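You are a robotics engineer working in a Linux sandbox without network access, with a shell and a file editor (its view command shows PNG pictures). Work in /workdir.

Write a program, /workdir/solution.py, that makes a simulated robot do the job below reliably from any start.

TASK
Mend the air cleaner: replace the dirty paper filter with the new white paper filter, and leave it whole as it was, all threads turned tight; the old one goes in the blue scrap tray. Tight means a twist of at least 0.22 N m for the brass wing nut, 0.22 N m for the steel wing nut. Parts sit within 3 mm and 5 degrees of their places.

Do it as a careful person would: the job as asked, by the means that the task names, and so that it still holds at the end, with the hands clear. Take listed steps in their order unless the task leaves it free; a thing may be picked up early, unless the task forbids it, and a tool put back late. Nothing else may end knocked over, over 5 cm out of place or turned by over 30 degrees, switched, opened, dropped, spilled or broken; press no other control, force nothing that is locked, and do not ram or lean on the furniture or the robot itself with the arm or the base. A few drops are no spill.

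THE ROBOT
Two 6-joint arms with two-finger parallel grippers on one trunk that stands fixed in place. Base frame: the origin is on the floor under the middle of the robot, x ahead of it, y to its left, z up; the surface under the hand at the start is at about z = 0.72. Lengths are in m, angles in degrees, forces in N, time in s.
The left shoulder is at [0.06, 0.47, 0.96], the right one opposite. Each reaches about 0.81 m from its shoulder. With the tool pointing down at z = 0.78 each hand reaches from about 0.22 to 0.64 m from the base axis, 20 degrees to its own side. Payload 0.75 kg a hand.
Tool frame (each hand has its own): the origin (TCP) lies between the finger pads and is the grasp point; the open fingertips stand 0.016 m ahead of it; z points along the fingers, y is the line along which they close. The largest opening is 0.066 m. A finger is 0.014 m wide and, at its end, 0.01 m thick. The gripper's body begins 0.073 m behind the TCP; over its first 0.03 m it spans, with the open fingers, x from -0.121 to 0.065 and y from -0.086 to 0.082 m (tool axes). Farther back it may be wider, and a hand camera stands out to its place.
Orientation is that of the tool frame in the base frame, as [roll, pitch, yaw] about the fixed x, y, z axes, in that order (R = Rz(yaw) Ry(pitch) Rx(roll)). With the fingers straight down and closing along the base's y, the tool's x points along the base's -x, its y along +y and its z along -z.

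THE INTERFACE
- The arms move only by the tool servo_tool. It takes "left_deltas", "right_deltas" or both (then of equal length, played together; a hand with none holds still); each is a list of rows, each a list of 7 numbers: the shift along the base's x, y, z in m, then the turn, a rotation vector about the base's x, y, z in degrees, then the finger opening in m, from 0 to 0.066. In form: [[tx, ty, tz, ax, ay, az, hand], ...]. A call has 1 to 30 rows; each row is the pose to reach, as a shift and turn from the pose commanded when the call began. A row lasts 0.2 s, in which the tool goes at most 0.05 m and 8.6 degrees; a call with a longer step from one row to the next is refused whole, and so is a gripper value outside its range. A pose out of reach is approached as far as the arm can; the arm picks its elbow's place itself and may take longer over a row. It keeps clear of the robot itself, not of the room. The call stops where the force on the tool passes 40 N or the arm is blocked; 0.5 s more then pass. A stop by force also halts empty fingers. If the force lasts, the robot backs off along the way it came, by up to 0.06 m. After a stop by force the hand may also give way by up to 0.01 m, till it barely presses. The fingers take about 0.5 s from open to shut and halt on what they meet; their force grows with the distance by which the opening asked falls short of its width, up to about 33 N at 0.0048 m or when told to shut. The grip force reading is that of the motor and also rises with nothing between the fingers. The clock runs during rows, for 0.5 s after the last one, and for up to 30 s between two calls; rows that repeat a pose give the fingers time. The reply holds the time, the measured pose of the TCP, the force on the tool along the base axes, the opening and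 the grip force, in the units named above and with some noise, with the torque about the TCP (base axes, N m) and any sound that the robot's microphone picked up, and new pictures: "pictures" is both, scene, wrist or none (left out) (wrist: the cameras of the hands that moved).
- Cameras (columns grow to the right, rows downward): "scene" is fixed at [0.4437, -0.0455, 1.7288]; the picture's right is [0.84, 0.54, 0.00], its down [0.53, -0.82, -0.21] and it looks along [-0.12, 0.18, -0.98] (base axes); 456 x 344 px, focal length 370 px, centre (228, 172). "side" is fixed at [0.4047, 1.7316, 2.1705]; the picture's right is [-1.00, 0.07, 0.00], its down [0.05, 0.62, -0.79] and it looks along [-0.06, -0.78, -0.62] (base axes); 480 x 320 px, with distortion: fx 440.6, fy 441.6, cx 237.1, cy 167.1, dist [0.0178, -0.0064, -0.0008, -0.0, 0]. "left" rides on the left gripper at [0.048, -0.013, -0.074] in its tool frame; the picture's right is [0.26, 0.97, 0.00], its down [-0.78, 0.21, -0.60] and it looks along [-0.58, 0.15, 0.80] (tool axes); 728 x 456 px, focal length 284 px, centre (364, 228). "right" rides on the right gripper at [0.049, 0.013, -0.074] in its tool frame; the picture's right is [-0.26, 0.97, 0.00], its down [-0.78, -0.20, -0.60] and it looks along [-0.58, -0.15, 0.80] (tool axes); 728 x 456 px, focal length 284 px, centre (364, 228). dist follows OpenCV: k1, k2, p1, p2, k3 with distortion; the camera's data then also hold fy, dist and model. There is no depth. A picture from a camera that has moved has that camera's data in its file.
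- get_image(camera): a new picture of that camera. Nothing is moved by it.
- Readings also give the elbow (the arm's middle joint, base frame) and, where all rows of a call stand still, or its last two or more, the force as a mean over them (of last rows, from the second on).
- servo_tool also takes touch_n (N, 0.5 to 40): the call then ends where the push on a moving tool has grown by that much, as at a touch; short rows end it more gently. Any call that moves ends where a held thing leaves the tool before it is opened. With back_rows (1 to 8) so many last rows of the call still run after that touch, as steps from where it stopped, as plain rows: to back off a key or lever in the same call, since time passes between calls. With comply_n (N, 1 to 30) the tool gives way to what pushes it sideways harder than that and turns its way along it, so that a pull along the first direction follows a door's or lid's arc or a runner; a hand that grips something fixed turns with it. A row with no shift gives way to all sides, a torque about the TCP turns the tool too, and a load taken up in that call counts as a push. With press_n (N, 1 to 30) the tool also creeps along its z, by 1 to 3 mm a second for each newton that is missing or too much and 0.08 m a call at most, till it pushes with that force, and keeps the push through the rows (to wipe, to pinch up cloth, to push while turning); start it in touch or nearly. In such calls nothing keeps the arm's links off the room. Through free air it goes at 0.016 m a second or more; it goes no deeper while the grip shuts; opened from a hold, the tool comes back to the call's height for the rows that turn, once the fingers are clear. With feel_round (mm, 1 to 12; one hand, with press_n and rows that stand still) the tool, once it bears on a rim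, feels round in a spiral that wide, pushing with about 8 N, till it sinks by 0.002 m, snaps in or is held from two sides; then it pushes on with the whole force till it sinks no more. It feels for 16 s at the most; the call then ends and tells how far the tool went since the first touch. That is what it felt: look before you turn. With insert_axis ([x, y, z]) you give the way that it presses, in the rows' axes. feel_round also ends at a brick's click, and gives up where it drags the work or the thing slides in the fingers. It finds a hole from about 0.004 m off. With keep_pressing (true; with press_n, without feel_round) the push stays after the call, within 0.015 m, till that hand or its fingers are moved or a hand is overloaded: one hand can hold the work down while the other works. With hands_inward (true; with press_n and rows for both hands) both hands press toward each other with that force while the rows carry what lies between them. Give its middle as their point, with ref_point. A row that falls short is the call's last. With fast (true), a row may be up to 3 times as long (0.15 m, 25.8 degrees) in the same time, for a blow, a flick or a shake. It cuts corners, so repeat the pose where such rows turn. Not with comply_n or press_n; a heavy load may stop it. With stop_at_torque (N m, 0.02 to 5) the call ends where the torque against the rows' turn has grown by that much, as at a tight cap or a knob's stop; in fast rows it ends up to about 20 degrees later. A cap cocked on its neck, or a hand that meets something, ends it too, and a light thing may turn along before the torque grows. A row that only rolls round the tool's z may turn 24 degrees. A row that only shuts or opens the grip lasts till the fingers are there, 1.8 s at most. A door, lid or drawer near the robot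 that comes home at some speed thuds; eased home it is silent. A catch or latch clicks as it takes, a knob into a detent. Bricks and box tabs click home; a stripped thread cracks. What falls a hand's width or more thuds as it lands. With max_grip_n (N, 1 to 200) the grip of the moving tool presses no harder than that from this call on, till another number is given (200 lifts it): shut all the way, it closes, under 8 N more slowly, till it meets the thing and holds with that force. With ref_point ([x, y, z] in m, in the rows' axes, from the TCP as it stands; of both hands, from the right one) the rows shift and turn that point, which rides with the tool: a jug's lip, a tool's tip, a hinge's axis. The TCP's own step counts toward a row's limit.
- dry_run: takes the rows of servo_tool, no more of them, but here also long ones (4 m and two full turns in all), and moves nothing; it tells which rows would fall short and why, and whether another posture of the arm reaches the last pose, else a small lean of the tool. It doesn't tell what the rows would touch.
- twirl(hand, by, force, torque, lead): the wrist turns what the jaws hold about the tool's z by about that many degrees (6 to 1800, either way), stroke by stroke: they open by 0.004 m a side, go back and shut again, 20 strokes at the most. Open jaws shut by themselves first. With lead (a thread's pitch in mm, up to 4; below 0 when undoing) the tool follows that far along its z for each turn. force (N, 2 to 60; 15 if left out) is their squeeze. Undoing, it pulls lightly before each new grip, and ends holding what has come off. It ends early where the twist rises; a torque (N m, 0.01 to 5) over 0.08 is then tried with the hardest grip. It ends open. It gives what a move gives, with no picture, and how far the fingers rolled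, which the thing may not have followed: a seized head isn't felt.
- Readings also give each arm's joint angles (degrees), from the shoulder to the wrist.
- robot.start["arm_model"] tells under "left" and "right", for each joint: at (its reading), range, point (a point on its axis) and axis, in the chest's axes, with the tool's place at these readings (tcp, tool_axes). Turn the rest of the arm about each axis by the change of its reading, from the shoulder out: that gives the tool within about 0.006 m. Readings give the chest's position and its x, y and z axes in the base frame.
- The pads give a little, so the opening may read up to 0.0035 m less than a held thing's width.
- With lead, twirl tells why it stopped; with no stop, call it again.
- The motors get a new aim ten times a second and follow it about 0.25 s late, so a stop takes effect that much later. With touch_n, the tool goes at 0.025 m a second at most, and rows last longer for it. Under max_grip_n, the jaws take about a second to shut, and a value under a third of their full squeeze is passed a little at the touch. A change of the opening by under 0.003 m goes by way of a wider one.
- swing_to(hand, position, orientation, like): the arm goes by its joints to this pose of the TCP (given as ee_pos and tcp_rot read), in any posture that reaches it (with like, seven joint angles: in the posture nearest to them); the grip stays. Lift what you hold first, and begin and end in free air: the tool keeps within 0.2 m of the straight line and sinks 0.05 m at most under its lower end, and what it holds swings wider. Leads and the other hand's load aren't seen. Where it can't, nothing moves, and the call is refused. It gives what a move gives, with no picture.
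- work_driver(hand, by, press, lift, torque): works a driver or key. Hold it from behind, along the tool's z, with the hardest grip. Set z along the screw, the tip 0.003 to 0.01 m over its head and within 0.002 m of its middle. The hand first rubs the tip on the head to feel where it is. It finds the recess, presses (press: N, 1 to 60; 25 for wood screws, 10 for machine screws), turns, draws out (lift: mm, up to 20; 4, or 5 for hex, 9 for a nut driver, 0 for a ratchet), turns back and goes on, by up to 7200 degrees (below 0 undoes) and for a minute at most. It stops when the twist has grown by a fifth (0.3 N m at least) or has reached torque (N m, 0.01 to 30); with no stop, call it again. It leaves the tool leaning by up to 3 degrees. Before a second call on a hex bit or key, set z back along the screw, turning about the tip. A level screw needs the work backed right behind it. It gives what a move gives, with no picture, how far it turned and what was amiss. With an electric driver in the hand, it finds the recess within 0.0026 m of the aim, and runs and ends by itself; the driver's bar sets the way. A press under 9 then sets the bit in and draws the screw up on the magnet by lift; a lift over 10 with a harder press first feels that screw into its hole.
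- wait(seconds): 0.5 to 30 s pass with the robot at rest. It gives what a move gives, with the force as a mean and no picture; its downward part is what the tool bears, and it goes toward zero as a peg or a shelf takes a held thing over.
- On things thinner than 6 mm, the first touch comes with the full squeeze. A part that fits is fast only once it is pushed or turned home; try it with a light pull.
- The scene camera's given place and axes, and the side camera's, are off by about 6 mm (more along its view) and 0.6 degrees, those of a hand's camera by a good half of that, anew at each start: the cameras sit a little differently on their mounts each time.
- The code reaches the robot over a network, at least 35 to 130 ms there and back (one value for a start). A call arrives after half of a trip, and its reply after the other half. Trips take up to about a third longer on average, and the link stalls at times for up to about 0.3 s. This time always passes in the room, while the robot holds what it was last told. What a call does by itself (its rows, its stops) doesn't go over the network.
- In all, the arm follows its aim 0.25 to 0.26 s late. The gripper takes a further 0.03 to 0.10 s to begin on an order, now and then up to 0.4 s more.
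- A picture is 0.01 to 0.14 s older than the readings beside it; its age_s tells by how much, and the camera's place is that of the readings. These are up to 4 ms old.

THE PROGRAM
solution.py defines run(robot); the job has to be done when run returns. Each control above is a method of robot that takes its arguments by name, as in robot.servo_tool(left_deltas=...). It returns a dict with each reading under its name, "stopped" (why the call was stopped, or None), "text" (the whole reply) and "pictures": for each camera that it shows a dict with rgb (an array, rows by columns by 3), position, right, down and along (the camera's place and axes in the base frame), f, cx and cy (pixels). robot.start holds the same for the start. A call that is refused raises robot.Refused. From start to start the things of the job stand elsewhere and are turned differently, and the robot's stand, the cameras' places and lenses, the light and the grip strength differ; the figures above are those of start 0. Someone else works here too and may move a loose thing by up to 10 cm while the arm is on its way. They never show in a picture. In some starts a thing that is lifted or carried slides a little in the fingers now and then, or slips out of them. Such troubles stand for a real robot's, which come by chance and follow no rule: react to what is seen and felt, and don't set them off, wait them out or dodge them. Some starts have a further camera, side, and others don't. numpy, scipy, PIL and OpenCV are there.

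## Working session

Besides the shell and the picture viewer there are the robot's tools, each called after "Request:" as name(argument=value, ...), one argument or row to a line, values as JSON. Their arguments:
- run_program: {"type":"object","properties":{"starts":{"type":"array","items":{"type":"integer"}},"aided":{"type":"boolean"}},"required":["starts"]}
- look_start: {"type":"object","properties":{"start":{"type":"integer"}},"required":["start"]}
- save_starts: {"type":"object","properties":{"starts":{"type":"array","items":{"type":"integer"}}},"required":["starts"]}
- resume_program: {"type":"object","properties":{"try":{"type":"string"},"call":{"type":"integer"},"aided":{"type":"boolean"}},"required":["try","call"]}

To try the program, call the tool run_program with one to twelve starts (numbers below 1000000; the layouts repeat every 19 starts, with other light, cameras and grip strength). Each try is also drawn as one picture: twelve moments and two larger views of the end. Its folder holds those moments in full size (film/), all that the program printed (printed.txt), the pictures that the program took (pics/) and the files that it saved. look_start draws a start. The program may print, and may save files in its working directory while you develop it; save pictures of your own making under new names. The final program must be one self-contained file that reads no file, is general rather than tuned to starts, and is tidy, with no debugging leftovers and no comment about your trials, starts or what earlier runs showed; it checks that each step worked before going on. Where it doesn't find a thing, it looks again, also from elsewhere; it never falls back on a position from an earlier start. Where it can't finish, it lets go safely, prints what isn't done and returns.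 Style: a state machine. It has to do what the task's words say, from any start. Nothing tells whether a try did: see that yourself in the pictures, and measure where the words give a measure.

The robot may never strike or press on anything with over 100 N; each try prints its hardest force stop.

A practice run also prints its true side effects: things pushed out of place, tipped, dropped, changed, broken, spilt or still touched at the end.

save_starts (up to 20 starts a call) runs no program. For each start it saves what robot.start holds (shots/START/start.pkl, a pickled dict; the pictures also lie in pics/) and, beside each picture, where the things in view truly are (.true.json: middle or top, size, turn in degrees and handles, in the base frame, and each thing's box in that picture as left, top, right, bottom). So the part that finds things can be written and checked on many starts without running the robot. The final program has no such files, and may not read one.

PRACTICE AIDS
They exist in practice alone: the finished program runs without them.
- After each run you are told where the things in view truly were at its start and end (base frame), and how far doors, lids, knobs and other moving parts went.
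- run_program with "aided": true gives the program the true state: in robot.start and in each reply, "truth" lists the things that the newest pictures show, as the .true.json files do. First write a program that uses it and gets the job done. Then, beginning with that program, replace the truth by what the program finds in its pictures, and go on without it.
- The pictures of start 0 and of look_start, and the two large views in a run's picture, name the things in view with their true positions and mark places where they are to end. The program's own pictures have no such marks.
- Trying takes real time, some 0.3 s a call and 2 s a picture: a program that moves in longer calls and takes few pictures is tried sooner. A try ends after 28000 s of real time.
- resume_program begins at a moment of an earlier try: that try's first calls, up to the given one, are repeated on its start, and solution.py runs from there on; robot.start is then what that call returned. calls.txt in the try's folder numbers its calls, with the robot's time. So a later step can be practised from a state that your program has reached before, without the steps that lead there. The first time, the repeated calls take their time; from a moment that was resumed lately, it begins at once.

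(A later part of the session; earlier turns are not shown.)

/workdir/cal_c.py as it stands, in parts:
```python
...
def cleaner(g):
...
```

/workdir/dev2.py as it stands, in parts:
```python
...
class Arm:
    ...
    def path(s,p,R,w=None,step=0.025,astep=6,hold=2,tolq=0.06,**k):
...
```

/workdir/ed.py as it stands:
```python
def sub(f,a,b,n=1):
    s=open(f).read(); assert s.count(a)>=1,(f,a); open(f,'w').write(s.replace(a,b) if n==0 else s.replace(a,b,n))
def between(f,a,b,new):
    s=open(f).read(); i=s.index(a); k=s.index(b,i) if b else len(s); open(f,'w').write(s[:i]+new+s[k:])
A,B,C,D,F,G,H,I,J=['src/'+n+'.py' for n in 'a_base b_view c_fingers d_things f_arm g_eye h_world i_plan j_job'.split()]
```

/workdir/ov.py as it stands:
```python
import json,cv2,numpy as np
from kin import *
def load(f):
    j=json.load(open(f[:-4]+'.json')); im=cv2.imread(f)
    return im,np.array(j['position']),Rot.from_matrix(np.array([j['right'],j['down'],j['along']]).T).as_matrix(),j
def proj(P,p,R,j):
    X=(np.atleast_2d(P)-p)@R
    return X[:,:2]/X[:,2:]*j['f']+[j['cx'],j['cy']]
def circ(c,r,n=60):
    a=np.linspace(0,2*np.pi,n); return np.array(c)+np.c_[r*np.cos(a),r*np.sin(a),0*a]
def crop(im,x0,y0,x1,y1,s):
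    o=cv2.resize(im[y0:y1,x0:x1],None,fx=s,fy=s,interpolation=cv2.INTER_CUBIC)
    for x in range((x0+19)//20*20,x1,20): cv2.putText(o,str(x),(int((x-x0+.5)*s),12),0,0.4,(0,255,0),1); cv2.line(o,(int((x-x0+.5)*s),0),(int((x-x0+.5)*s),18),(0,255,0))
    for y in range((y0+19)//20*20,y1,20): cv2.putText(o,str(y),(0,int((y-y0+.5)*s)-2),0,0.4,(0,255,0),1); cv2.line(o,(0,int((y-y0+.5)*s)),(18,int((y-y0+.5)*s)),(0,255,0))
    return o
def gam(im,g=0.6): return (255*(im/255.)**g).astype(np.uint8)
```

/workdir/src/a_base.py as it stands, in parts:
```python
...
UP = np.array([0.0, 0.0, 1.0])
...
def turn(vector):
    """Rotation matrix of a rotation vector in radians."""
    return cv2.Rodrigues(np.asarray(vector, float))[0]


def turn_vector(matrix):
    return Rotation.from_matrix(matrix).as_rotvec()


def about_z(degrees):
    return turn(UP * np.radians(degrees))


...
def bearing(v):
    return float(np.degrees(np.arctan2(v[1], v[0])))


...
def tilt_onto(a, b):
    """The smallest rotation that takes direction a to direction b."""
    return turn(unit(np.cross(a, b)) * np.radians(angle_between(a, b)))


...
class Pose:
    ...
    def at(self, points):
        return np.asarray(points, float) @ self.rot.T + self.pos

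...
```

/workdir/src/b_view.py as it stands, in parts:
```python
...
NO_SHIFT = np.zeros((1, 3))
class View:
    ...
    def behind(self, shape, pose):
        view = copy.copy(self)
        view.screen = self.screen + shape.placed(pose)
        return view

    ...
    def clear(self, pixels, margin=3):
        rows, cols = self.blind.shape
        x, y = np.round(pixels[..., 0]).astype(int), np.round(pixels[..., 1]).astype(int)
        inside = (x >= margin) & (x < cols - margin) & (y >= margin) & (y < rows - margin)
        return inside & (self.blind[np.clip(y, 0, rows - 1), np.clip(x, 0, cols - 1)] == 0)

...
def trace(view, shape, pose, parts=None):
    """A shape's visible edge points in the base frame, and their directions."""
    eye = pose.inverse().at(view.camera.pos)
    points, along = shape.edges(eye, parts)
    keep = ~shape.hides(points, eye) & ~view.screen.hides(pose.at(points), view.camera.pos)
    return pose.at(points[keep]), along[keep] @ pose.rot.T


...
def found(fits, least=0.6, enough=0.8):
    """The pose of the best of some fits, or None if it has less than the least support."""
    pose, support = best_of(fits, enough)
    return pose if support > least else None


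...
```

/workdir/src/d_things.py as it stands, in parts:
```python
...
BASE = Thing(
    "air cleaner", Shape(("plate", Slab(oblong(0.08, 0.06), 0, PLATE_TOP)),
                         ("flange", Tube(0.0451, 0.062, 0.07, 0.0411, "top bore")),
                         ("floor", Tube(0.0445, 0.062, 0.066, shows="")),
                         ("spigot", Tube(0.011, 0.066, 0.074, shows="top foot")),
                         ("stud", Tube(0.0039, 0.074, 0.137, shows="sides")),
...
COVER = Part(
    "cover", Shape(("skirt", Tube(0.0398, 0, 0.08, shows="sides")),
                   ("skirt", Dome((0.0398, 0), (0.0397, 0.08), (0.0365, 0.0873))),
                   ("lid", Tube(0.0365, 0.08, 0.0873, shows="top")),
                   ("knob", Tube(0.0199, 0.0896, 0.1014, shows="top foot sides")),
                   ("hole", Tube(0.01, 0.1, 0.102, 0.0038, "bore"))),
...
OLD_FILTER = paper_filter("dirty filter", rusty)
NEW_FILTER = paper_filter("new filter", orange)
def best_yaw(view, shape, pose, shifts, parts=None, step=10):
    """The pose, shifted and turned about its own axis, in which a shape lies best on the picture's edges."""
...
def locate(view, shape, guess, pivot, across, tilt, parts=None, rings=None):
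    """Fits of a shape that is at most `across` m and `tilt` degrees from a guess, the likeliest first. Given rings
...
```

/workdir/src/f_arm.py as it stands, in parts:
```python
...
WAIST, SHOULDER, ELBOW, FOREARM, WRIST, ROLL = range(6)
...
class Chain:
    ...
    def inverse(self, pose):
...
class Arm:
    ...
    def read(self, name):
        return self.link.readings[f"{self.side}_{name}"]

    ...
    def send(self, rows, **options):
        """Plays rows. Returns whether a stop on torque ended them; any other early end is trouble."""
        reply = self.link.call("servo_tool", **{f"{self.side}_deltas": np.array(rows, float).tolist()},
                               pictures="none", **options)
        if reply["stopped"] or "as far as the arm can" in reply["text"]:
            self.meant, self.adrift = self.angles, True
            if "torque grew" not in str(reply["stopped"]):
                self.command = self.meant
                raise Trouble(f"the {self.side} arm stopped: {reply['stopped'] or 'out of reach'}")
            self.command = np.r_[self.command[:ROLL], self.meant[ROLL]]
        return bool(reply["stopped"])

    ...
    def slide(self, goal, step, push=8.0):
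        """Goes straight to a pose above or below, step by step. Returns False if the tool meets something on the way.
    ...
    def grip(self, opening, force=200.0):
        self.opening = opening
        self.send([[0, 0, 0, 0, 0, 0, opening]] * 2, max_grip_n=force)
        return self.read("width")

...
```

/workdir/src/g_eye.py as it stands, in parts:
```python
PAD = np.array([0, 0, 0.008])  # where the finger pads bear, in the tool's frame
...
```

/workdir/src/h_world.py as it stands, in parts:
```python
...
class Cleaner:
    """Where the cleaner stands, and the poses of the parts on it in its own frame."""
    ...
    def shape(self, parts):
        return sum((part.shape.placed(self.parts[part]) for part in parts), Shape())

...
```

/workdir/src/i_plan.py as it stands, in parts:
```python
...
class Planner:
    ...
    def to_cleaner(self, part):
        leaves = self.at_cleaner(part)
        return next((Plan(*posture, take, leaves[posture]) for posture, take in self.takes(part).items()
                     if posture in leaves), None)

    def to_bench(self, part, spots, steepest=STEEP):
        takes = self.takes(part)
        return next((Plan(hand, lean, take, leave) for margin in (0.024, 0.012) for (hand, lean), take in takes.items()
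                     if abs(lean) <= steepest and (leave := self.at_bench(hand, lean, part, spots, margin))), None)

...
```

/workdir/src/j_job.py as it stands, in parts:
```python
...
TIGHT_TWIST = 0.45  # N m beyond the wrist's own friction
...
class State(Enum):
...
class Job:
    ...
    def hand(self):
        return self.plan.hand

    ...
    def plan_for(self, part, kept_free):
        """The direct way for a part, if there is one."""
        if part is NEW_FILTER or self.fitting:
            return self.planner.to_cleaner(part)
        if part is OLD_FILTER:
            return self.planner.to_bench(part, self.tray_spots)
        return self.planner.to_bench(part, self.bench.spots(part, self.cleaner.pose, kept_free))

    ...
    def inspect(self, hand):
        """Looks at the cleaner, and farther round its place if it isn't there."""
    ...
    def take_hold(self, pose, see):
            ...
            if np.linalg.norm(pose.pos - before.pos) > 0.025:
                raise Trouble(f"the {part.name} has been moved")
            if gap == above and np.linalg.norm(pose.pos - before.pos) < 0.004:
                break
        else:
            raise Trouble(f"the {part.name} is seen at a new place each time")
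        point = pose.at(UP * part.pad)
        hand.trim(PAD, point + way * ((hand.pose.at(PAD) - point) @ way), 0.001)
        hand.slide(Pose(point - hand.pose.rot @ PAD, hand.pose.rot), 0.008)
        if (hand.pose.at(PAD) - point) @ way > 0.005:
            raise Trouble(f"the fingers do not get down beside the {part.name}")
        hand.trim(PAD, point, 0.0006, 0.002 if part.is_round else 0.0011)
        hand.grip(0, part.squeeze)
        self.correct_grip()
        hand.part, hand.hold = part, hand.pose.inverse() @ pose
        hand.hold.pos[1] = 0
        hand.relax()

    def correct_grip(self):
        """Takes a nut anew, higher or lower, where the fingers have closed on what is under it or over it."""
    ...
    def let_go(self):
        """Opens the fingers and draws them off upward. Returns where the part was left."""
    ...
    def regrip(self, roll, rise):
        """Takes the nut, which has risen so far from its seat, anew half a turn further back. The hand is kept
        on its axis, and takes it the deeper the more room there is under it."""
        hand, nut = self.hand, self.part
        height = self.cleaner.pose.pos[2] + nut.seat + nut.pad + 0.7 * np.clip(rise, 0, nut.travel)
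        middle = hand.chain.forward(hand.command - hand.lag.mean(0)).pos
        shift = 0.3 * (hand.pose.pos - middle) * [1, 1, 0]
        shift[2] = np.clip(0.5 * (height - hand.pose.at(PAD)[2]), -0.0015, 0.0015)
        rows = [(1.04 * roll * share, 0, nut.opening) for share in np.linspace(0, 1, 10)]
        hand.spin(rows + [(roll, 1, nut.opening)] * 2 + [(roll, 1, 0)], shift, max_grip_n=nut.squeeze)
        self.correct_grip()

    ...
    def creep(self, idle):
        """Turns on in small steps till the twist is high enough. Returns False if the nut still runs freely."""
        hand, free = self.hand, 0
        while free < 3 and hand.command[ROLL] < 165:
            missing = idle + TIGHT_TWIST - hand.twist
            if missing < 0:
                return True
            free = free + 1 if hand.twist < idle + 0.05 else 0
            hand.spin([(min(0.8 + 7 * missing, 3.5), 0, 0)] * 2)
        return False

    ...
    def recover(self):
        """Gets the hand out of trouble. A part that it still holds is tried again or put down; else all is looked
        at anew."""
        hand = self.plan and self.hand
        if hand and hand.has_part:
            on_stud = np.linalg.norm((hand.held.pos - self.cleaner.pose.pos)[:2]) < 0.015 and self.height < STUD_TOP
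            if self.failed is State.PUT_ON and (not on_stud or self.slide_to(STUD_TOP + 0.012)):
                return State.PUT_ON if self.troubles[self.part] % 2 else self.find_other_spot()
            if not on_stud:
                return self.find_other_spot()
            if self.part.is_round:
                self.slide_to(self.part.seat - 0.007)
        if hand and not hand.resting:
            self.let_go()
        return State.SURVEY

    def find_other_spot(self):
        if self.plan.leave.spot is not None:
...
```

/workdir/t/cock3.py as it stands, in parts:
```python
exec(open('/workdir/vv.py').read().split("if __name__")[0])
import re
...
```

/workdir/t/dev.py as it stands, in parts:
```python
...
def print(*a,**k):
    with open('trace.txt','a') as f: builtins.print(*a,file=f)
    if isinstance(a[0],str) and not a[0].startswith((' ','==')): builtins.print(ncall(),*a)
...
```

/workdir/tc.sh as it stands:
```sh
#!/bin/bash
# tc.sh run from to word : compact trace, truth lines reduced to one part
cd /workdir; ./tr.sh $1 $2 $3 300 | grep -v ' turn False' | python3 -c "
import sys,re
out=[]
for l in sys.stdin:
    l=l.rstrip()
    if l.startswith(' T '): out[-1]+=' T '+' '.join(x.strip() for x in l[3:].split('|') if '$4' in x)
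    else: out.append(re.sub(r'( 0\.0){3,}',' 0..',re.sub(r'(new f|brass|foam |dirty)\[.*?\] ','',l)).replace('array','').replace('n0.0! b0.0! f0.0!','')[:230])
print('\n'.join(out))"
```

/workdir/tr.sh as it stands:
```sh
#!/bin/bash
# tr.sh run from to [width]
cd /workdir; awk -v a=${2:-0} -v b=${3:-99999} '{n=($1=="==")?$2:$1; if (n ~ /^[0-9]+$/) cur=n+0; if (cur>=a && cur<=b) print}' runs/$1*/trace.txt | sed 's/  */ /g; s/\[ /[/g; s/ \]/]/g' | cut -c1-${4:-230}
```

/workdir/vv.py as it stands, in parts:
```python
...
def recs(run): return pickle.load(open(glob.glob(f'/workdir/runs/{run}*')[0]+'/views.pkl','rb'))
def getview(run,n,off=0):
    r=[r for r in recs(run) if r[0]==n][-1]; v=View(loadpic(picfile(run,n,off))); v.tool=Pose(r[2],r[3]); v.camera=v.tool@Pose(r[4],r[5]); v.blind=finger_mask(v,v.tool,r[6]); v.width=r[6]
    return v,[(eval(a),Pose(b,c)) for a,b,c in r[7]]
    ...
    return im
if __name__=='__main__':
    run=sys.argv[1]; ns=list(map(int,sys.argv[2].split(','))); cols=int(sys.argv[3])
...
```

View /workdir/tmp/a.png

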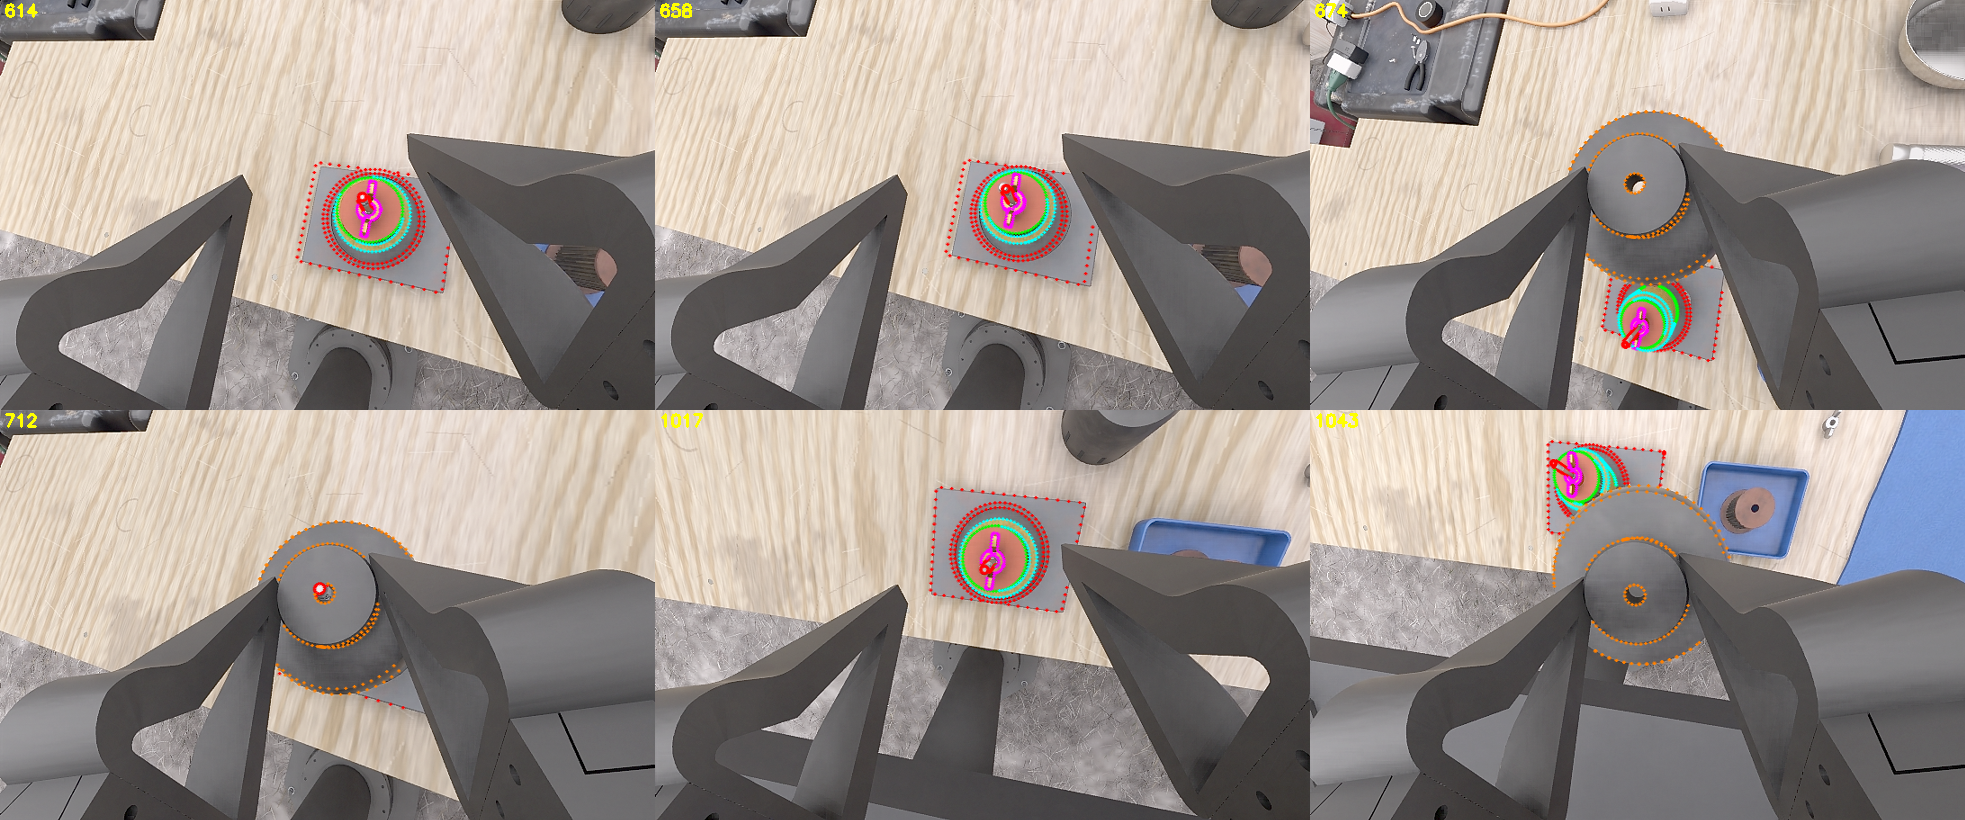

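```bash
cd /workdir && sed -n 175,320p src/b_view.py; cat off.py
```

```text
    def edges(self, eye, names=None):
        edges = [(pose.at(points), along @ pose.rot.T)
                 for name, solid, pose in self.pieces if names is None or name in names
                 for points, along in solid.edges(pose.inverse().at(eye))]
        return [np.concatenate(column) for column in zip(*edges)]

    def hides(self, points, eye):
        hidden = np.zeros(len(points), bool)
        for _, solid, pose in self.pieces:
            hidden |= solid.hides(pose.inverse().at(points), pose.inverse().at(eye))
        return hidden


def trace(view, shape, pose, parts=None):
    """A shape's visible edge points in the base frame, and their directions."""
    eye = pose.inverse().at(view.camera.pos)
    points, along = shape.edges(eye, parts)
    keep = ~shape.hides(points, eye) & ~view.screen.hides(pose.at(points), view.camera.pos)
    return pose.at(points[keep]), along[keep] @ pose.rot.T


def picture_normals(view, points, along):
    pixels = view.project(points)
    tangent = unit(view.project(points + along * 1e-4) - pixels)
    return pixels, tangent[..., ::-1] * [1, -1]


def nearest_edges(view, pixels, normals, reach):
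    """For each pixel, the distance along its normal to the best edge, and that edge's clearness."""
    t = np.arange(-reach - 1, reach + 1.01, 0.5)
    line = pixels[:, None] + t[None, :, None] * normals[:, None]
    side = (normals[:, ::-1] * [1, -1])[:, None]
    profile = sum(view.sample(line + side * s) for s in (-1.2, 0, 1.2)) / 3
    slope = np.linalg.norm(profile[:, 2:] - profile[:, :-2], axis=2)
    before, here, after = slope[:, :-2], slope[:, 1:-1], slope[:, 2:]
    strength = here / (profile[:, 2:-2].mean(2) + 30)
    score = ((here >= before) & (here > after) & view.clear(line[:, 2:-2], 1)) * strength / (strength + 0.1)
    k = np.argmax(score * np.exp(-0.5 * (t[2:-2] / (0.8 * reach)) ** 2), axis=1)
    pick = np.arange(len(k)), k
    bend = np.minimum(before[pick] - 2 * here[pick] + after[pick], -1e-6)
    offset = t[2:-2][k] + 0.5 * np.clip(0.5 * (before[pick] - after[pick]) / bend, -1, 1)
    return offset, np.clip(score[pick] * 3 - 0.25, 0, 1)


def fit(view, shape, pose, pivot, shift_sd, turn_sd, reaches=(5, 3, 2, 2), parts=None, prior=None):
    """Moves a shape onto the picture's edges. The spreads (m, degrees; one value or one for each of
    the shape's own axes) say how far it may stray from the prior pose. Returns the pose and its
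    support: the share of its points that lie on an edge."""
    prior = prior or pose
    spread = np.r_[np.broadcast_to(shift_sd, 3), np.radians(np.broadcast_to(turn_sd, 3))] + 1e-7
    support = 0.0
    for reach in reaches:
        points, along = trace(view, shape, pose, parts)
        pixels, normals = picture_normals(view, points, along)
        seen = view.clear(pixels)
        if seen.sum() < 6:
            return pose, 0.0
        points, pixels, normals = points[seen], pixels[seen], normals[seen]
        offset, clearness = nearest_edges(view, pixels, normals, reach)
        arm = points - pose.at(pivot)
        motions = list(prior.rot.T) + [np.cross(axis, arm) for axis in prior.rot.T]
        slopes = np.column_stack([((view.project(points + m * 1e-5) - pixels) * normals).sum(1) * 1e5
                                  for m in motions])
        strayed = np.r_[(pose.at(pivot) - prior.at(pivot)) @ prior.rot,
                        turn_vector(pose.rot @ prior.rot.T) @ prior.rot]
        step = np.zeros(6)
        for width in np.geomspace(reach, max(0.6, reach / 4), 5):
            weight = clearness / (1 + ((offset - slopes @ step) / width) ** 2) ** 2
            step = np.linalg.solve((slopes.T * weight) @ slopes + np.diag(spread ** -2.0),
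                                   (slopes.T * weight) @ offset - strayed / spread ** 2)
        pose = pose.turned(turn(prior.rot @ step[3:]), pose.at(pivot)).shifted(prior.rot @ step[:3])
        support = float(np.mean((np.abs(offset - slopes @ step) < 1.0) & (clearness > 0.2)))
    return pose, support


def best_of(fits, enough=0.88):
    """The best of a series of (pose, support), which is broken off at one that is good enough."""
    best = None, 0.0
    for pose, support in fits:
        if support > best[1]:
            best = pose, support
        if support > enough:
            break
    return best


def found(fits, least=0.6, enough=0.8):
    """The pose of the best of some fits, or None if it has less than the least support."""
    pose, support = best_of(fits, enough)
    return pose if support > least else None


def agreement(view, points, along, blur):
    """How well sets of edge points (sets, points, 3) lie along the picture's edges, one score a set."""
    pixels, normals = picture_normals(view, points, along)
    doubled = np.stack([normals[..., 0] ** 2 - normals[..., 1] ** 2, 2 * normals[..., 0] * normals[..., 1]], -1)
    return ((view.sample(pixels, view.edge_field(blur)) * doubled).sum(-1) * view.clear(pixels, 0)).mean(1)


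def grid(*axes):
    return np.stack(np.meshgrid(*axes, indexing="ij"), -1).reshape(-1, len(axes))


def span(half, step):
    count = int(np.ceil(half / step))
    return np.arange(-count, count + 1) * step


def best_shifts(view, shape, pose, shifts, parts=None, blur=1.5):
    """The shape at each of the shifts, best first, with its score."""
    points, along = trace(view, shape, pose, parts)
    if len(points) == 0:
        return shifts, np.zeros(len(shifts))
    scores = in_batches(lambda batch: agreement(view, points + batch[:, None], along, blur), shifts, 300)
    order = np.argsort(-scores)
    return shifts[order], scores[order]


def likely_poses(view, shape, pose, shifts, apart, parts=None, count=3):
    """The few shifts of a pose in which a shape lies best on the picture's edges, some way apart."""
    ranked = best_shifts(view, shape, pose, shifts, parts)[0]
    for _ in range(count):
        if len(ranked):
            yield pose.shifted(ranked[0])
            ranked = ranked[np.linalg.norm(ranked - ranked[0], axis=1) > apart]


def sight_shifts(view, point, across, depth, depth_step=0.004):
    """A grid of shifts across and along the line of sight to a point, about two pixels apart."""
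    sight = point - view.camera.pos
    step = 2.0 * np.linalg.norm(sight) / view.focal[0]
    axes = tilt_onto(view.camera.axis, sight) @ view.camera.rot
    return grid(span(across, step), span(across, step), span(depth, depth_step)) @ axes.T


def best_turn(view, shape, pose, pivot, degrees, parts, blur=1.5):
    """The pose, turned about the pivot by up to so many degrees, in which the parts fit best."""
    points, along = trace(view, shape, pose, parts)
    if len(points) == 0:
        return pose
    centre = pose.at(pivot)
    vectors = np.radians(grid(span(degrees, 0.7), span(degrees, 0.7), span(degrees, 1.5))) @ pose.rot.T
    turns = Rotation.from_rotvec(vectors).as_matrix().transpose(0, 2, 1)
    arms = points - centre
    scores = in_batches(lambda batch: agreement(view, arms @ batch + centre, along @ batch, blur), turns, 300)
    return pose.turned(turns[np.argmax(scores)].T, centre)
# offline environment: src + harness
import glob,sys
exec(''.join(open(f).read() for f in sorted(glob.glob('/workdir/src/*.py'))))
exec(open('/workdir/devh.py').read())
class FakeRobot:
    Refused=RuntimeError
    def __init__(s,i): s.start=pickle.load(open(f'/workdir/shots/{i%19}/start.pkl','rb'))
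def load(run,name):
    import re
    i=int(re.search(r'start(\d+)',run).group(1))
    n,obj=_U(open(glob.glob(f'/workdir/runs/{run}/ck_{name}.pkl')[0],'rb')).load(); obj.link.robot=FakeRobot(i)
    if hasattr(obj,'tray'): obj.bench.tray=obj.tray
    return obj
def bench_pic(job,sc=2,marks=()):
    b=job.bench; im=np.zeros((*b.bare.shape,3),np.uint8)
    im[b.heights>0.03]=(200,100,0); im[b.heights>0.05]=(90,90,90); im[b.heights>0.2]=(0,0,200); im[b.bare]=(120,200,230); im[b.bare&(b.heights>0)]=(80,150,170)
    im=cv2.resize(im,None,fx=sc,fy=sc,interpolation=cv2.INTER_NEAREST)
    def px(p): return (int((p[1]-b.YS[0])/b.CELL*sc+sc/2),int((p[0]-b.XS[0])/b.CELL*sc+sc/2))
    cv2.circle(im,px(job.cleaner.pose.pos),int(0.045/b.CELL*sc),(255,255,255),1)
    cv2.polylines(im,[np.array([px(p) for p in b.tray.at(np.c_[oblong(.064,.054),np.zeros(4)])])],True,(0,255,0),1)
    for p,P in b.standing.items(): cv2.circle(im,px(P.pos),int(p.radius/b.CELL*sc),(0,128,255),1)
    for p,r,c in marks: cv2.circle(im,px(p),max(1,int(r/b.CELL*sc)),c,-1 if r<0.004 else 1)
    return im[::-1,::-1].copy()
```

```bash
cd /workdir && cat > t/refind.py <<'EOT'
# re-run Cleaner.find on recorded pictures whose accepted fit had low support
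import sys,re,time
sys.path.insert(0,'/workdir')
src=open('/workdir/vv.py').read().split("if __name__")[0]; exec(src)
def cases(run):
    t=open(f'/workdir/runs/{run}/trace.txt').read().split('\n'); R={r[0]:r for r in recs(run) if r[7] and r[7][0][0]=='BASE'}
    sag={'left':None,'right':None}; prev=None
    for l in t:
        m=re.match(r' (\d+) inspect (\S+) site .*? sag \[(.*?)\](.*)',l)
        if not m: continue
        n=int(m[1]); r=R.get(n)
        if r is None: continue
        s=np.radians(np.array(m[3].split(),float)); tail=m[4].split(']')[-1]
        nums=[float(x) for x in tail.split() if re.fullmatch(r'\d\.\d+',x)]
        if prev is not None and sag[r[1]] is not None and nums: yield n,r,prev,sag[r[1]],s,m[2],nums
        sag[r[1]]=s; prev=r
_sup=[]; _f=fit
def fit(*a,**k):
    r=_f(*a,**k); _sup.append(round(r[1],2)); return r
runs=sorted(os.path.basename(d) for p in sys.argv[2:] for d in glob.glob(f'/workdir/runs/{p}*'))
lim=float(sys.argv[1])
for run in runs:
    for n,r,prev,s0,s1,ok,nums in cases(run):
        items=[(eval(a),Pose(b,c)) for a,b,c in r[7]]
        tool=Pose(r[2],r[3]); held=np.linalg.norm(items[-1][1].pos-tool.pos)<0.12 and 'HELD' in [l for l in open(f'/workdir/runs/{run}/trace.txt') if l.startswith(f' {n} inspect')][-1]
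        if held or (ok=='ok' and max(nums[-2:])>lim): continue
        v,_=getview(run,n); sh=np.array([0.06,0.47*(1 if r[1]=='left' else -1),0.96]); az=about_z(bearing(tool.pos-sh))
        tool0=Pose(tool.pos,turn(az@s0)@turn(az@s1).T@tool.rot); v.camera=tool0@Pose(r[4],r[5])
        c=Cleaner(); c.parts={p:items[0][1].inverse()@P for p,P in items[1:]}; c.pose=Pose(prev[7][0][1],prev[7][0][2])
        _sup.clear(); t=time.time(); P=c.find(v,0.015,1.5,0.6)
        print(run,n,ok,nums,'sag',np.degrees(s1[:2]).round(1),'->',_sup,P and np.degrees((s0+az.T@turn_vector(tilt_onto(P.axis,UP)))[:2]).round(1),f'{time.time()-t:.1f}s',flush=True)
EOT
cat > x.py <<'EOT'
from ed import *
between(H,'    def find(self, view, across, tilt, least):','    def inspect(self, hand','''    def fits(self, view, across, tilt):
        """Fits of the cleaner in a hand camera's picture, from the narrowest search to the widest."""
        thing = self.thing
        firm, top = set(thing.shape.names) - {"wings", "foam"}, UP * thing.height
        if tilt < 3:
            yield from locate(view, thing.shape, self.pose, top, across, tilt, firm)
        yield from locate(view, thing.shape, self.pose, top, across, max(tilt, 3), firm, thing.rings)

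    def find(self, view, across, tilt, least):
        """The cleaner's pose in a hand camera's picture, or None if it has less than the least support."""
        pose, top = found(self.fits(view, across, tilt), least), UP * self.thing.height
        if pose is None:
            return None
        view = view.behind(self.shape(self.showing), pose)
        kept, turned = (fit(view, BASE.shape, start, top, 0.0006, (0.3, 0.3, 1), (2, 2))
                        for start in (pose, best_yaw(view, BASE.shape, pose, NO_SHIFT, ["plate"], 3)))
        return turned[0] if turned[1] > kept[1] + 0.1 else kept[0]

''')
EOT
python3 x.py; time python3 t/refind.py 0.86 049 047
```

```text
047_start147 90 ok [0.84, 0.78, 0.78] sag [-1.4 -0.2] -> [0.76, 0.66, 0.75, 0.7, 0.87, 0.9, 0.9] [-1.  -0.6] 3.6s
047_start147 590 None [0.53, 0.53, 0.47, 0.43, 0.45, 0.43, 0.41, 0.43, 0.44] sag [-2.5  0.7] -> [0.53, 0.53, 0.47, 0.43, 0.45, 0.43, 0.41, 0.43, 0.44] None 2.0s
047_start147 592 None [0.52, 0.48, 0.48, 0.44, 0.43, 0.53, 0.45, 0.43, 0.47] sag [-2.5  0.7] -> [0.52, 0.48, 0.48, 0.44, 0.43, 0.53, 0.45, 0.43, 0.47] None 2.2s
047_start160 616 ok [0.81, 0.64, 0.6] sag [ 2.7 -0.7] -> [0.83, 0.67, 0.67] [ 3.2 -0.2] 2.3s
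047_start160 924 ok [0.81, 0.73, 0.73] sag [ 2.5 -0.7] -> [0.88, 0.74, 0.74] [ 2.5 -0.8] 3.6s
047_start165 94 ok [0.72, 0.67, 0.67, 0.85, 0.85] sag [5.5 0. ] -> [0.72, 0.73, 0.71, 0.72, 0.71, 0.78, 0.73, 0.62, 0.71, 0.85, 0.85] [5.5 0.1] 4.3s
047_start53 361 None [0.42, 0.46, 0.42, 0.31, 0.4, 0.39, 0.42, 0.39, 0.41] sag [-0.4  0.7] -> [0.42, 0.46, 0.42, 0.31, 0.4, 0.39, 0.42, 0.39, 0.41] None 2.1s
047_start53 363 ok [0.68, 0.81, 0.82, 0.82] sag [-0.3  1.4] -> [0.69, 0.79, 0.89, 0.89, 0.89] [-0.2  0.3] 1.4s
047_start53 368 None [0.52, 0.48, 0.43, 0.41, 0.4, 0.41, 0.37, 0.38, 0.34] sag [-4.   0.5] -> [0.52, 0.48, 0.43, 0.41, 0.4, 0.41, 0.37, 0.38, 0.34] None 1.9s
047_start53 370 ok [0.83, 0.84, 0.84] sag [-2.9  0.5] -> [0.67, 0.77, 0.83, 0.84, 0.84] [-2.9  0.5] 1.4s
047_start71 93 ok [0.87, 0.86, 0.86] sag [-1.6 -0.4] -> [0.88, 0.84, 0.84] [-1.6 -0.4] 2.2s
047_start71 355 None [0.53, 0.54, 0.52, 0.35, 0.37, 0.39, 0.37, 0.37, 0.38] sag [-1.5  2.1] -> [0.53, 0.54, 0.47, 0.35, 0.37, 0.39, 0.37, 0.37, 0.38] None 2.2s
047_start71 357 ok [0.82, 0.84, 0.84] sag [-1.5  1.8] -> [0.83, 0.84, 0.84] [-1.5  1.8] 1.2s
047_start71 452 ok [0.88, 0.86, 0.86] sag [-2.1  2.3] -> [0.89, 0.86, 0.86] [-2.1  2.3] 1.8s
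049_start147 136 ok [0.85, 0.76, 0.76] sag [-1.9  0.7] -> [0.86, 0.78, 0.78] [-1.9  0.6] 3.8s
049_start169 16 ok [0.92, 0.8, 0.8] sag [-1.8  0.5] -> [0.91, 0.98, 0.98] [-2.   0.4] 3.4s
049_start183 342 ok [0.87, 0.84, 0.84] sag [ 2.3 -0.6] -> [0.86, 0.85, 0.85] [ 2.3 -0.6] 1.5s
049_start183 347 None [0.58, 0.46, 0.44, 0.36, 0.44, 0.33, 0.45, 0.45, 0.42] sag [2.4 0.9] -> [0.58, 0.46, 0.44, 0.36, 0.44, 0.33, 0.45, 0.45, 0.42] None 2.4s
049_start184 89 ok [0.72, 0.69, 0.69, 0.86, 0.86] sag [ 5.4 -0.1] -> [0.72, 0.72, 0.72, 0.74, 0.73, 0.73, 0.73, 0.59, 0.73, 0.86, 0.86] [ 5.4 -0.1] 4.5s
049_start184 735 ok [0.79, 0.75, 0.78, 0.86, 0.86] sag [-1.8 -2.2] -> [0.9, 0.97, 0.97] [-1.8 -2. ] 4.9s
049_start185 644 ok [0.92, 0.83, 0.83] sag [-1.2  2.2] -> [0.87, 0.9, 0.9] [-1.4  2.1] 1.9s
049_start71 20 ok [0.92, 0.85, 0.85] sag [-3.2  1.2] -> [0.92, 0.91, 0.91] [-3.2  1.3] 4.6s
049_start71 93 ok [0.68, 0.7, 0.78, 0.65, 0.65] sag [-2.9  0.8] -> [0.69, 0.72, 0.81, 0.62, 0.62] [-2.9  0.8] 2.9s
049_start71 95 ok [0.85, 0.76, 0.76] sag [-1.8 -0.6] -> [0.87, 0.77, 0.77] [-1.9 -0.5] 3.7s
049_start71 97 ok [0.65, 0.89, 0.71, 0.71] sag [-1.4 -1. ] -> [0.9, 0.71, 0.71] [-1.4 -1. ] 5.0s
049_start71 614 ok [0.65, 0.7, 0.64, 0.64, 0.64] sag [-1.5  0.5] -> [0.73, 0.71, 0.6, 0.63, 0.65, 0.75, 0.68, 0.94, 0.93, 0.97, 0.97] [-1.1 -1. ] 3.5s
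049_start71 658 ok [0.68, 0.63, 0.69, 0.63, 0.63] sag [-2.9  1.1] -> [0.73, 0.85, 0.91, 0.91] [-1.2 -1. ] 2.5s
049_start71 741 ok [0.8, 0.72, 0.71, 0.8, 0.8] sag [-3.6  1.9] -> [0.75, 0.84, 0.8, 0.8] [-3.6  2. ] 2.2s
049_start71 743 ok [0.72, 0.67, 0.78, 0.71, 0.71] sag [-4.1  2.5] -> [0.71, 0.81, 0.71, 0.71] [-4.   2.5] 3.8s
049_start71 745 ok [0.83, 0.67, 0.67] sag [-4.3  2.8] -> [0.84, 0.67, 0.67] [-4.4  2.9] 4.2s
049_start71 1017 ok [0.62, 0.66, 0.72, 0.77, 0.75] sag [-2.   0.6] -> [0.62, 0.93, 0.97, 0.97] [-2.   0.2] 2.6s
real	1m38.729s
user	1m31.886s
sys	0m1.743s
```

```bash
cd /workdir && cat > x.py <<'EOT'
from ed import *
sub(J,'''        """The direct way for a part, if there is one."""
        if part is NEW_FILTER or self.fitting:
            return self.planner.to_cleaner(part)
        if part is OLD_FILTER:
            return self.planner.to_bench(part, self.tray_spots)
''','''        """The direct way for a part, if there is one. The cover always comes to the cleaner from the bench."""
        if part is OLD_FILTER:
            return self.planner.to_bench(part, self.tray_spots)
        if (part is NEW_FILTER or self.fitting) and not (part is COVER and part in self.cleaner.parts):
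            return self.planner.to_cleaner(part)
''')
sub(J,'''                return State.PUT_ON if self.troubles[self.part] % 2 else self.find_other_spot()
''','''                again = self.troubles[self.part] % 2 and self.part is not COVER
                return State.PUT_ON if again else self.find_other_spot()
''')
sub(J,'''        if hand and not hand.resting:
            self.let_go()
''','''        if hand and not hand.resting:
            if not hand.has_part:
                hand.grip(self.part.opening)
            self.let_go()
''')
sub(J,'''        hand.slide(Pose(point - hand.pose.rot @ PAD, hand.pose.rot), 0.008)
        if (hand.pose.at(PAD) - point) @ way > 0.005:
''','''        unhindered = hand.slide(Pose(point - hand.pose.rot @ PAD, hand.pose.rot), 0.008)
        if (hand.pose.at(PAD) - point) @ way > (0.009 if unhindered else 0.005):
''')
sub(F,'''        if reply["stopped"] or "as far as the arm can" in reply["text"]:
''','''        if reply["stopped"] or "as far as the arm can" in reply["text"] and np.array(rows)[:, :6].any():
''')
sub(J,'''        shift = 0.3 * (hand.pose.pos - middle) * [1, 1, 0]
''','''        shift = 0.3 * (hand.pose.pos - middle) * [1, 1, 0] * (not hand.adrift)
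''')
sub(J,'''        hand, free = self.hand, 0
        while free < 3 and hand.command[ROLL] < 165:
            missing = idle + TIGHT_TWIST - hand.twist
''','''        hand, free = self.hand, 0
        while free < 3 and hand.command[ROLL] < 165:
            self.correct_grip()
            missing = idle + TIGHT_TWIST - hand.twist
''')
EOT
python3 x.py; awk 'length>120{print FILENAME": "FNR}' src/*.py; ./tc.sh 049_start184 728 747 steel; echo; ./tc.sh 049_start71 368 430 white; echo; ./tc.sh 049_start185 626 665 steel;  echo; ./tc.sh 049_start169 630 660 steel
```

```text
 730 creep True idle 0.07 [(71.7, 0.25), (74.3, 0.33), (76.5, 0.33), (78.5, 0.27), (81.1, 0.34), (83.0, 0.39), (84.7, 0.4), (86.2, 0.36), (88.2, 0.4), (89.6, 0.43), (90.7, 0.43), (92.4, 0.45), (93.8, 0.52), (94.4, 0.49), (95.5, 0.
 731 grip (0.046,) w 0.0455 f 0.0
 733 grip (0.046,) w 0.0455 f 0.0
== 734 CHECK steel wing nut sim 1370 real 2669
 735 inspect ok site [430.9 -73. 720.4] y-44.2 sag [-1.8 -2.2 0.] cover[0.4 -0.1 66.2] steel[-0.4 -0.2 169.8] 0.79 0.75 0.78 0.86 0.86 c0.9 s0.83 T steel@[0 0] z168 t0 y-17.0
 735 bears steel wing nut True [-0.4 -0.1 1.8] 0.91 0.91 0.91 0.91 s0.81
CHECK: the steel wing nut is not on its seat
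== 735 RECOVER steel wing nut sim 1370 real 2679
 737 grip (0.046,) w 0.0455 f 0.0
== 738 SURVEY steel wing nut sim 1382 real 2690
 743 inspect ok site [426.6 -71.2 719.6] y-44.0 sag [-2. -2. 0.] cover[0.6 -0.5 66.4] steel[0. -0.1 168.2] 0.89 0.93 0.93 c0.89 s0.93 T steel@[0 0] z168 t0 y-17.0
 743 bears steel wing nut True [0.2 -0.7 1.1] 0.92 0.92 0.92 0.91 s0.93
== 743 CHOOSE steel wing nut sim 1389 real 2709
 plan right lean 0 take 174 [0.2966 -0.0481 0.7229] leave 48 None
== 743 CHECK steel wing nut sim 1389 real 2710
 744 inspect ok site [426.1 -72.1 719.2] y-44.0 sag [-2. -2. 0.] cover[0.6 -0.6 66.4] steel[0. -0.1 168.3] 0.91 0.96 0.96 c0.91 s0.92 T steel@[0 0] z168 t0 y-17.0
 744 bears steel wing nut True [0.2 -0.7 1.2] 0.93 0.94 0.94 0.94 s0.91
== 744 CHOOSE steel wing nut sim 1389 real 2722
 plan right lean 0 take 174 [0.2966 -0.0481 0.7229] leave 48 None
== 744 LEAVE sim 1389 real 2722
 745 grip (0.066,) w 0.066 f 0.1
 746 grip (0.066,) w 0.066 f 0.0
the air cleaner is mended

 368 slide True off [-0.5 -0.8 -0.3] F [1.1, -2.8, 4.7] h 154.7
 369 inspect ok site [450.7 -65.6 720.4] y-91.6 sag [-4.7 -0.1 0.] HELD [-6.9 -0.9 154.2] tilt [-2.9 0.5] hold [-32.3 0.7 50.9] H0.96/1 0.41 0.43 0.42 0.44 0.62 0.0 0.81 0.81 0.81 T white@[-1 -1] z155 t1
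 373 slide True off [-1.3 0.1 -2.2] F [-10.3, 13.7, 0.2] h 129.8
 374 inspect ok site [451.3 -65.9 719.8] y-91.8 sag [-4.7 -0.5 0.] HELD [-0.4 -2. 130.5] tilt [-0. 0.] hold [-32.2 0.6 50.9] H0.95/1 0.87 0.87 0.87 T white@[-2 -9] z129 t3
 376 inspect ok site [451. -66.2 719.6] y-91.6 sag [-4.9 -0.5 0.] HELD [0.6 -2.6 127.2] tilt [-0.1 0.6] hold [-32.1 0.5 50.9] H0.96/1 0.84 0.86 0.86 T white@[-2 -10] z126 t3
 379 trim 3 rounds left [4.1 0.4 0.2]
 380 dip F [-7.2, 7.3, 5.3] h 122.1 at [-0.2 -0. 179.1]
 382 inspect ok site [449.9 -66.6 719.7] y-91.7 sag [-5.3 -0.4 0.] HELD [-4.8 -2.2 122.6] tilt [4.4 1.9] hold [-35.5 0.3 48.1] H0.97/2 0.69 0.69 0.64 0.69 0.69 T white@[-2 -7] z119 t8
 382 trim 0 rounds left [1.3 0.2 0.5]
 383 dip F [-9.8, 12.0, 3.4] h 120.6 at [-0.6 0.1 177.4]
 385 slide False off [3.9 -1.1 30.2] F [-1.4, 2.7, 12.7] h 118.4
PUT_ON: the new filter meets something on the cleaner
== 385 RECOVER new filter sim 625 real 1103
 399 slide True off [-0.5 -1.1 -7.5] F [-0.4, 0.5, -6.9] h 185.5
== 399 PUT_ON new filter sim 639 real 1125
 401 inspect ok site [449. -61. 723.7] y-91.3 sag [-3.9 0.7 0.] HELD [-89.3 -78. 204.3] tilt [16.3 3.1] hold [-46.2 0.8 35.5] H0.84/24 0.62 0.64 0.63 0.66 0.66 T white [378 27] z200 t18
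 403 inspect ok site [451.2 -53.8 720.3] y-90.6 sag [-3.5 1.5 0.] HELD [6. -2.4 207.5] tilt [0.9 0.1] hold [-46. 0.5 35.4] H0.88/1 0.99 0.99 0.99 T white@[-2 -6] z210 t1
 410 slide True off [1.4 0.2 0.9] F [1.2, -1.1, 3.2] h 155.9
 411 inspect ok site [450.7 -52.2 718.2] y-90.6 sag [-3.7 1.4 0.] HELD [1.3 1.9 158.2] tilt [-0.1 0.] hold [-46. 0.4 35.2] H0.84/1 0.95 0.95 0.95 T white@[2 -1] z160 t1
 415 slide True off [0.2 0.4 1.4] F [2.1, -2.0, 4.4] h 133.4
 416 inspect ok site [450.1 -52.2 717.7] y-90.7 sag [-3.9 1.3 0.] HELD [-0.2 0.6 133.9] tilt [-0.2 0.2] hold [-46. 0.5 35.1] H0.88/1 0.99 0.99 0.99 T white@[0 1] z135 t1
 418 inspect ok site [450.1 -52.2 717.9] y-90.6 sag [-3.9 1.3 0.] HELD [1. -0.6 129.8] tilt [-0.2 0.1] hold [-46. 0.5 35.1] H0.86/1 0.99 0.99 0.99 T white@[-1 -1] z131 t1
 423 trim 5 rounds left [1.4 0.3 0.4]
 424 dip F [-0.7, 2.2, 3.0] h 114.5 at [-0.3 0.8 171.5]
 428 slide True off [1. -0.3 -0.6] F [0.3, 0.0, 3.0] h 87.4
 429 inspect ok site [450.2 -51.5 715.4] y-90.6 sag [-3.9 0.7 0.] HELD [1.8 1.2 90.] tilt [-0.8 -0.4] hold [-45.9 0.4 35.2] H0.86/1 0.96 0.95 0.95 T white@[1 -1] z90 t1

 627 inspect ok site [453.8 -47.5 720.7] y-88.3 sag [-2.8 1.4 0.] cover[0. 0.3 66.3] 0.89 0.95 0.95 c0.88 T steel [356 -177] z0 t0 y-53.0
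 627 bears cover True [0.5 -0.2 1.] 0.95 0.95 c0.89
== 627 CHOOSE cover sim 1093 real 1936
 plan right lean -4 take -38 [0.3576 -0.1814 0.7231] leave 47 None
== 627 PICK_UP steel wing nut sim 1093 real 1936
 629 bench (([356.3, -182.7, 715.]), -53) 0.94 T steel [356 -177] z0 t0 y-53.0 | base [0.457, -0.05] y-90.0
 631 bench TROUBLE 0.49 0.27 0.22 0.43 0.36 0.36 T steel [370 -131] z0 t0 y-54.0 | base [0.457, -0.05] y-90.0
PICK_UP: the steel wing nut is not where it was
== 631 RECOVER steel wing nut sim 1103 real 1950
 633 grip (0.046,) w 0.0455 f 0.0
== 634 SURVEY steel wing nut sim 1108 real 1955
 639 inspect ok site [450.9 -48.5 719.5] y-87.8 sag [-3.1 1.1 0.] cover[0.4 0.5 67.1] 0.88 0.93 0.93 c0.88 T steel [370 -131] z0 t0 y-54.0
 644 inspect ok site [450.5 -54.1 718.2] y-92.1 sag [-1.2 2.2 0.] cover[-0.5 0.5 66.9] 0.92 0.83 0.83 c0.92 T steel [370 -131] z0 t0 y-54.0
 649 loose right at [365.6 -137.8 720.] (([367.8, -131.2, 721.]), ([0., 0., 1.])) 0.94
 649 search steel wing nut (([367.8, -131.2, 721.]), ([0., 0., 1.]), -52) T steel [370 -131] z0 t0 y-54.0 | base [0.457, -0.05] y-90.0
== 649 CHOOSE steel wing nut sim 1145 real 2023
 plan right lean -20 take -12 [0.3678 -0.1312 0.724] slanting leave 46 [0.58 -0.155 0.72]
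== 649 PICK_UP steel wing nut sim 1145 real 2027
 651 bench (([367.7, -139.6, 719.8]), -54) 0.95 T steel [370 -131] z0 t0 y-54.0 | base [0.457, -0.05] y-90.0
 653 bench (([368.8, -139.3, 719.4]), -54) 0.95 T steel [370 -131] z0 t0 y-54.0 | base [0.457, -0.05] y-90.0
 655 bench (([369.1, -139.2, 719.4]), -54) 0.93 T steel [370 -131] z0 t0 y-54.0 | base [0.457, -0.05] y-90.0
 658 trim 3 rounds left [0.5 0.6 0.9]
 662 slide True off [0.2 0.7 0.1] F [-6.3, -5.5, 4.5]
 664 trim 2 rounds left [0.5 0.5 0.4]
 665 grip (0, 200.0) w 0.0128 f 28.2

 632 bench (([553. , 140.7, 716.5]), -56) 0.95 T steel [552 145] z0 t0 y124.0 | base [0.406, 0.001] y-90.0
 634 bench TROUBLE 0.36 0.29 0.28 0.23 0.21 0.28 T steel [503 120] z0 t0 y123.0 | base [0.406, 0.001] y-90.0
PICK_UP: the steel wing nut is not where it was
== 634 RECOVER steel wing nut sim 1144 real 2091
 636 grip (0.046,) w 0.0462 f 0.1
== 637 SURVEY steel wing nut sim 1149 real 2097
 642 inspect ok site [408.6 -2.5 719.9] y-91.5 sag [-2.8 -0.3 0.] cover[1.3 -0.1 66.] 0.8 0.91 0.91 c0.77 T steel [503 120] z0 t0 y123.0
 647 inspect ok site [410.1 0.8 718.9] y-88.9 sag [-2.3 0.8 0.] cover[0.3 -0.5 66.6] 0.88 0.94 0.94 c0.87 T steel [503 120] z0 t0 y123.0
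 651 loose left at [505.3 15.9 720.] (([515.5, 110.7, 712.2]), ([-0., -0., 1.])) 0.54 0.51 0.51 0.37 0.49 0.45
 653 loose left at [508.6 117. 720.] (([507.2, 117.7, 706.5]), ([-0., 0., 1.])) 0.9
 653 search steel wing nut (([507.2, 117.7, 706.5]), ([-0., 0., 1.]), -56) T steel [503 120] z0 t0 y123.0 | base [0.406, 0.001] y-90.0
== 653 CHOOSE steel wing nut sim 1184 real 2157
 plan left lean -4 take -40 [0.5072 0.1177 0.72] leave -53 None
== 653 PICK_UP steel wing nut sim 1184 real 2158
 655 bench (([504.6, 117.5, 716.]), -57) 0.92 T steel [503 120] z0 t0 y123.0 | base [0.406, 0.001] y-90.0
 657 bench (([504.1, 118. , 719.1]), -57) 0.92 T steel [503 120] z0 t0 y123.0 | base [0.406, 0.001] y-90.0
 659 bench (([503.7, 118.2, 719.]), -57) 0.93 T steel [503 120] z0 t0 y123.0 | base [0.406, 0.001] y-90.0
 659 trim 0 rounds left [0.1 0.3 0.8]
```

```bash
cd /workdir && ./tc.sh 049_start71 350 369 white; python3 vv.py 049_start71 360,362,369,374,401,411 3 200,60,560,400 1.8
```

```text
 354 trim 5 rounds left [0.7 0.2 0.5]
 355 grip (0, 16) w 0.0447 f 16.6
 358 hold [-32. 1. 51.2] ax [33.7 -1.] w 0.0447 H0.95/1 T white [474 214] z31 t0 | base [0.455, -0.05] y-90.0
== 358 PUT_ON new filter sim 595 real 1045
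 360 inspect ok site [448.8 -55.4 720.6] y-91.7 sag [-2.9 1.9 0.] HELD [-79.4 -71.9 202.5] tilt [-1. 1.5] hold [-31.9 1.1 51.1] H0.91/1 0.75 0.86 0.86 0.86 T white [383 31] z203 t1
 362 inspect ok site [451.1 -54.9 719.7] y-91.5 sag [-2.8 2. 0.] HELD [-0. -1.7 201.8] tilt [1. -0.1] hold [-32.2 0.6 51.] H0.96/1 0.78 0.93 0.93 0.93 T white@[-2 0] z202 t1
 368 slide True off [-0.5 -0.8 -0.3] F [1.1, -2.8, 4.7] h 154.7
 369 inspect ok site [450.7 -65.6 720.4] y-91.6 sag [-4.7 -0.1 0.] HELD [-6.9 -0.9 154.2] tilt [-2.9 0.5] hold [-32.3 0.7 50.9] H0.96/1 0.41 0.43 0.42 0.44 0.62 0.0 0.81 0.81 0.81 T white@[-1 -1] z155 t1
```

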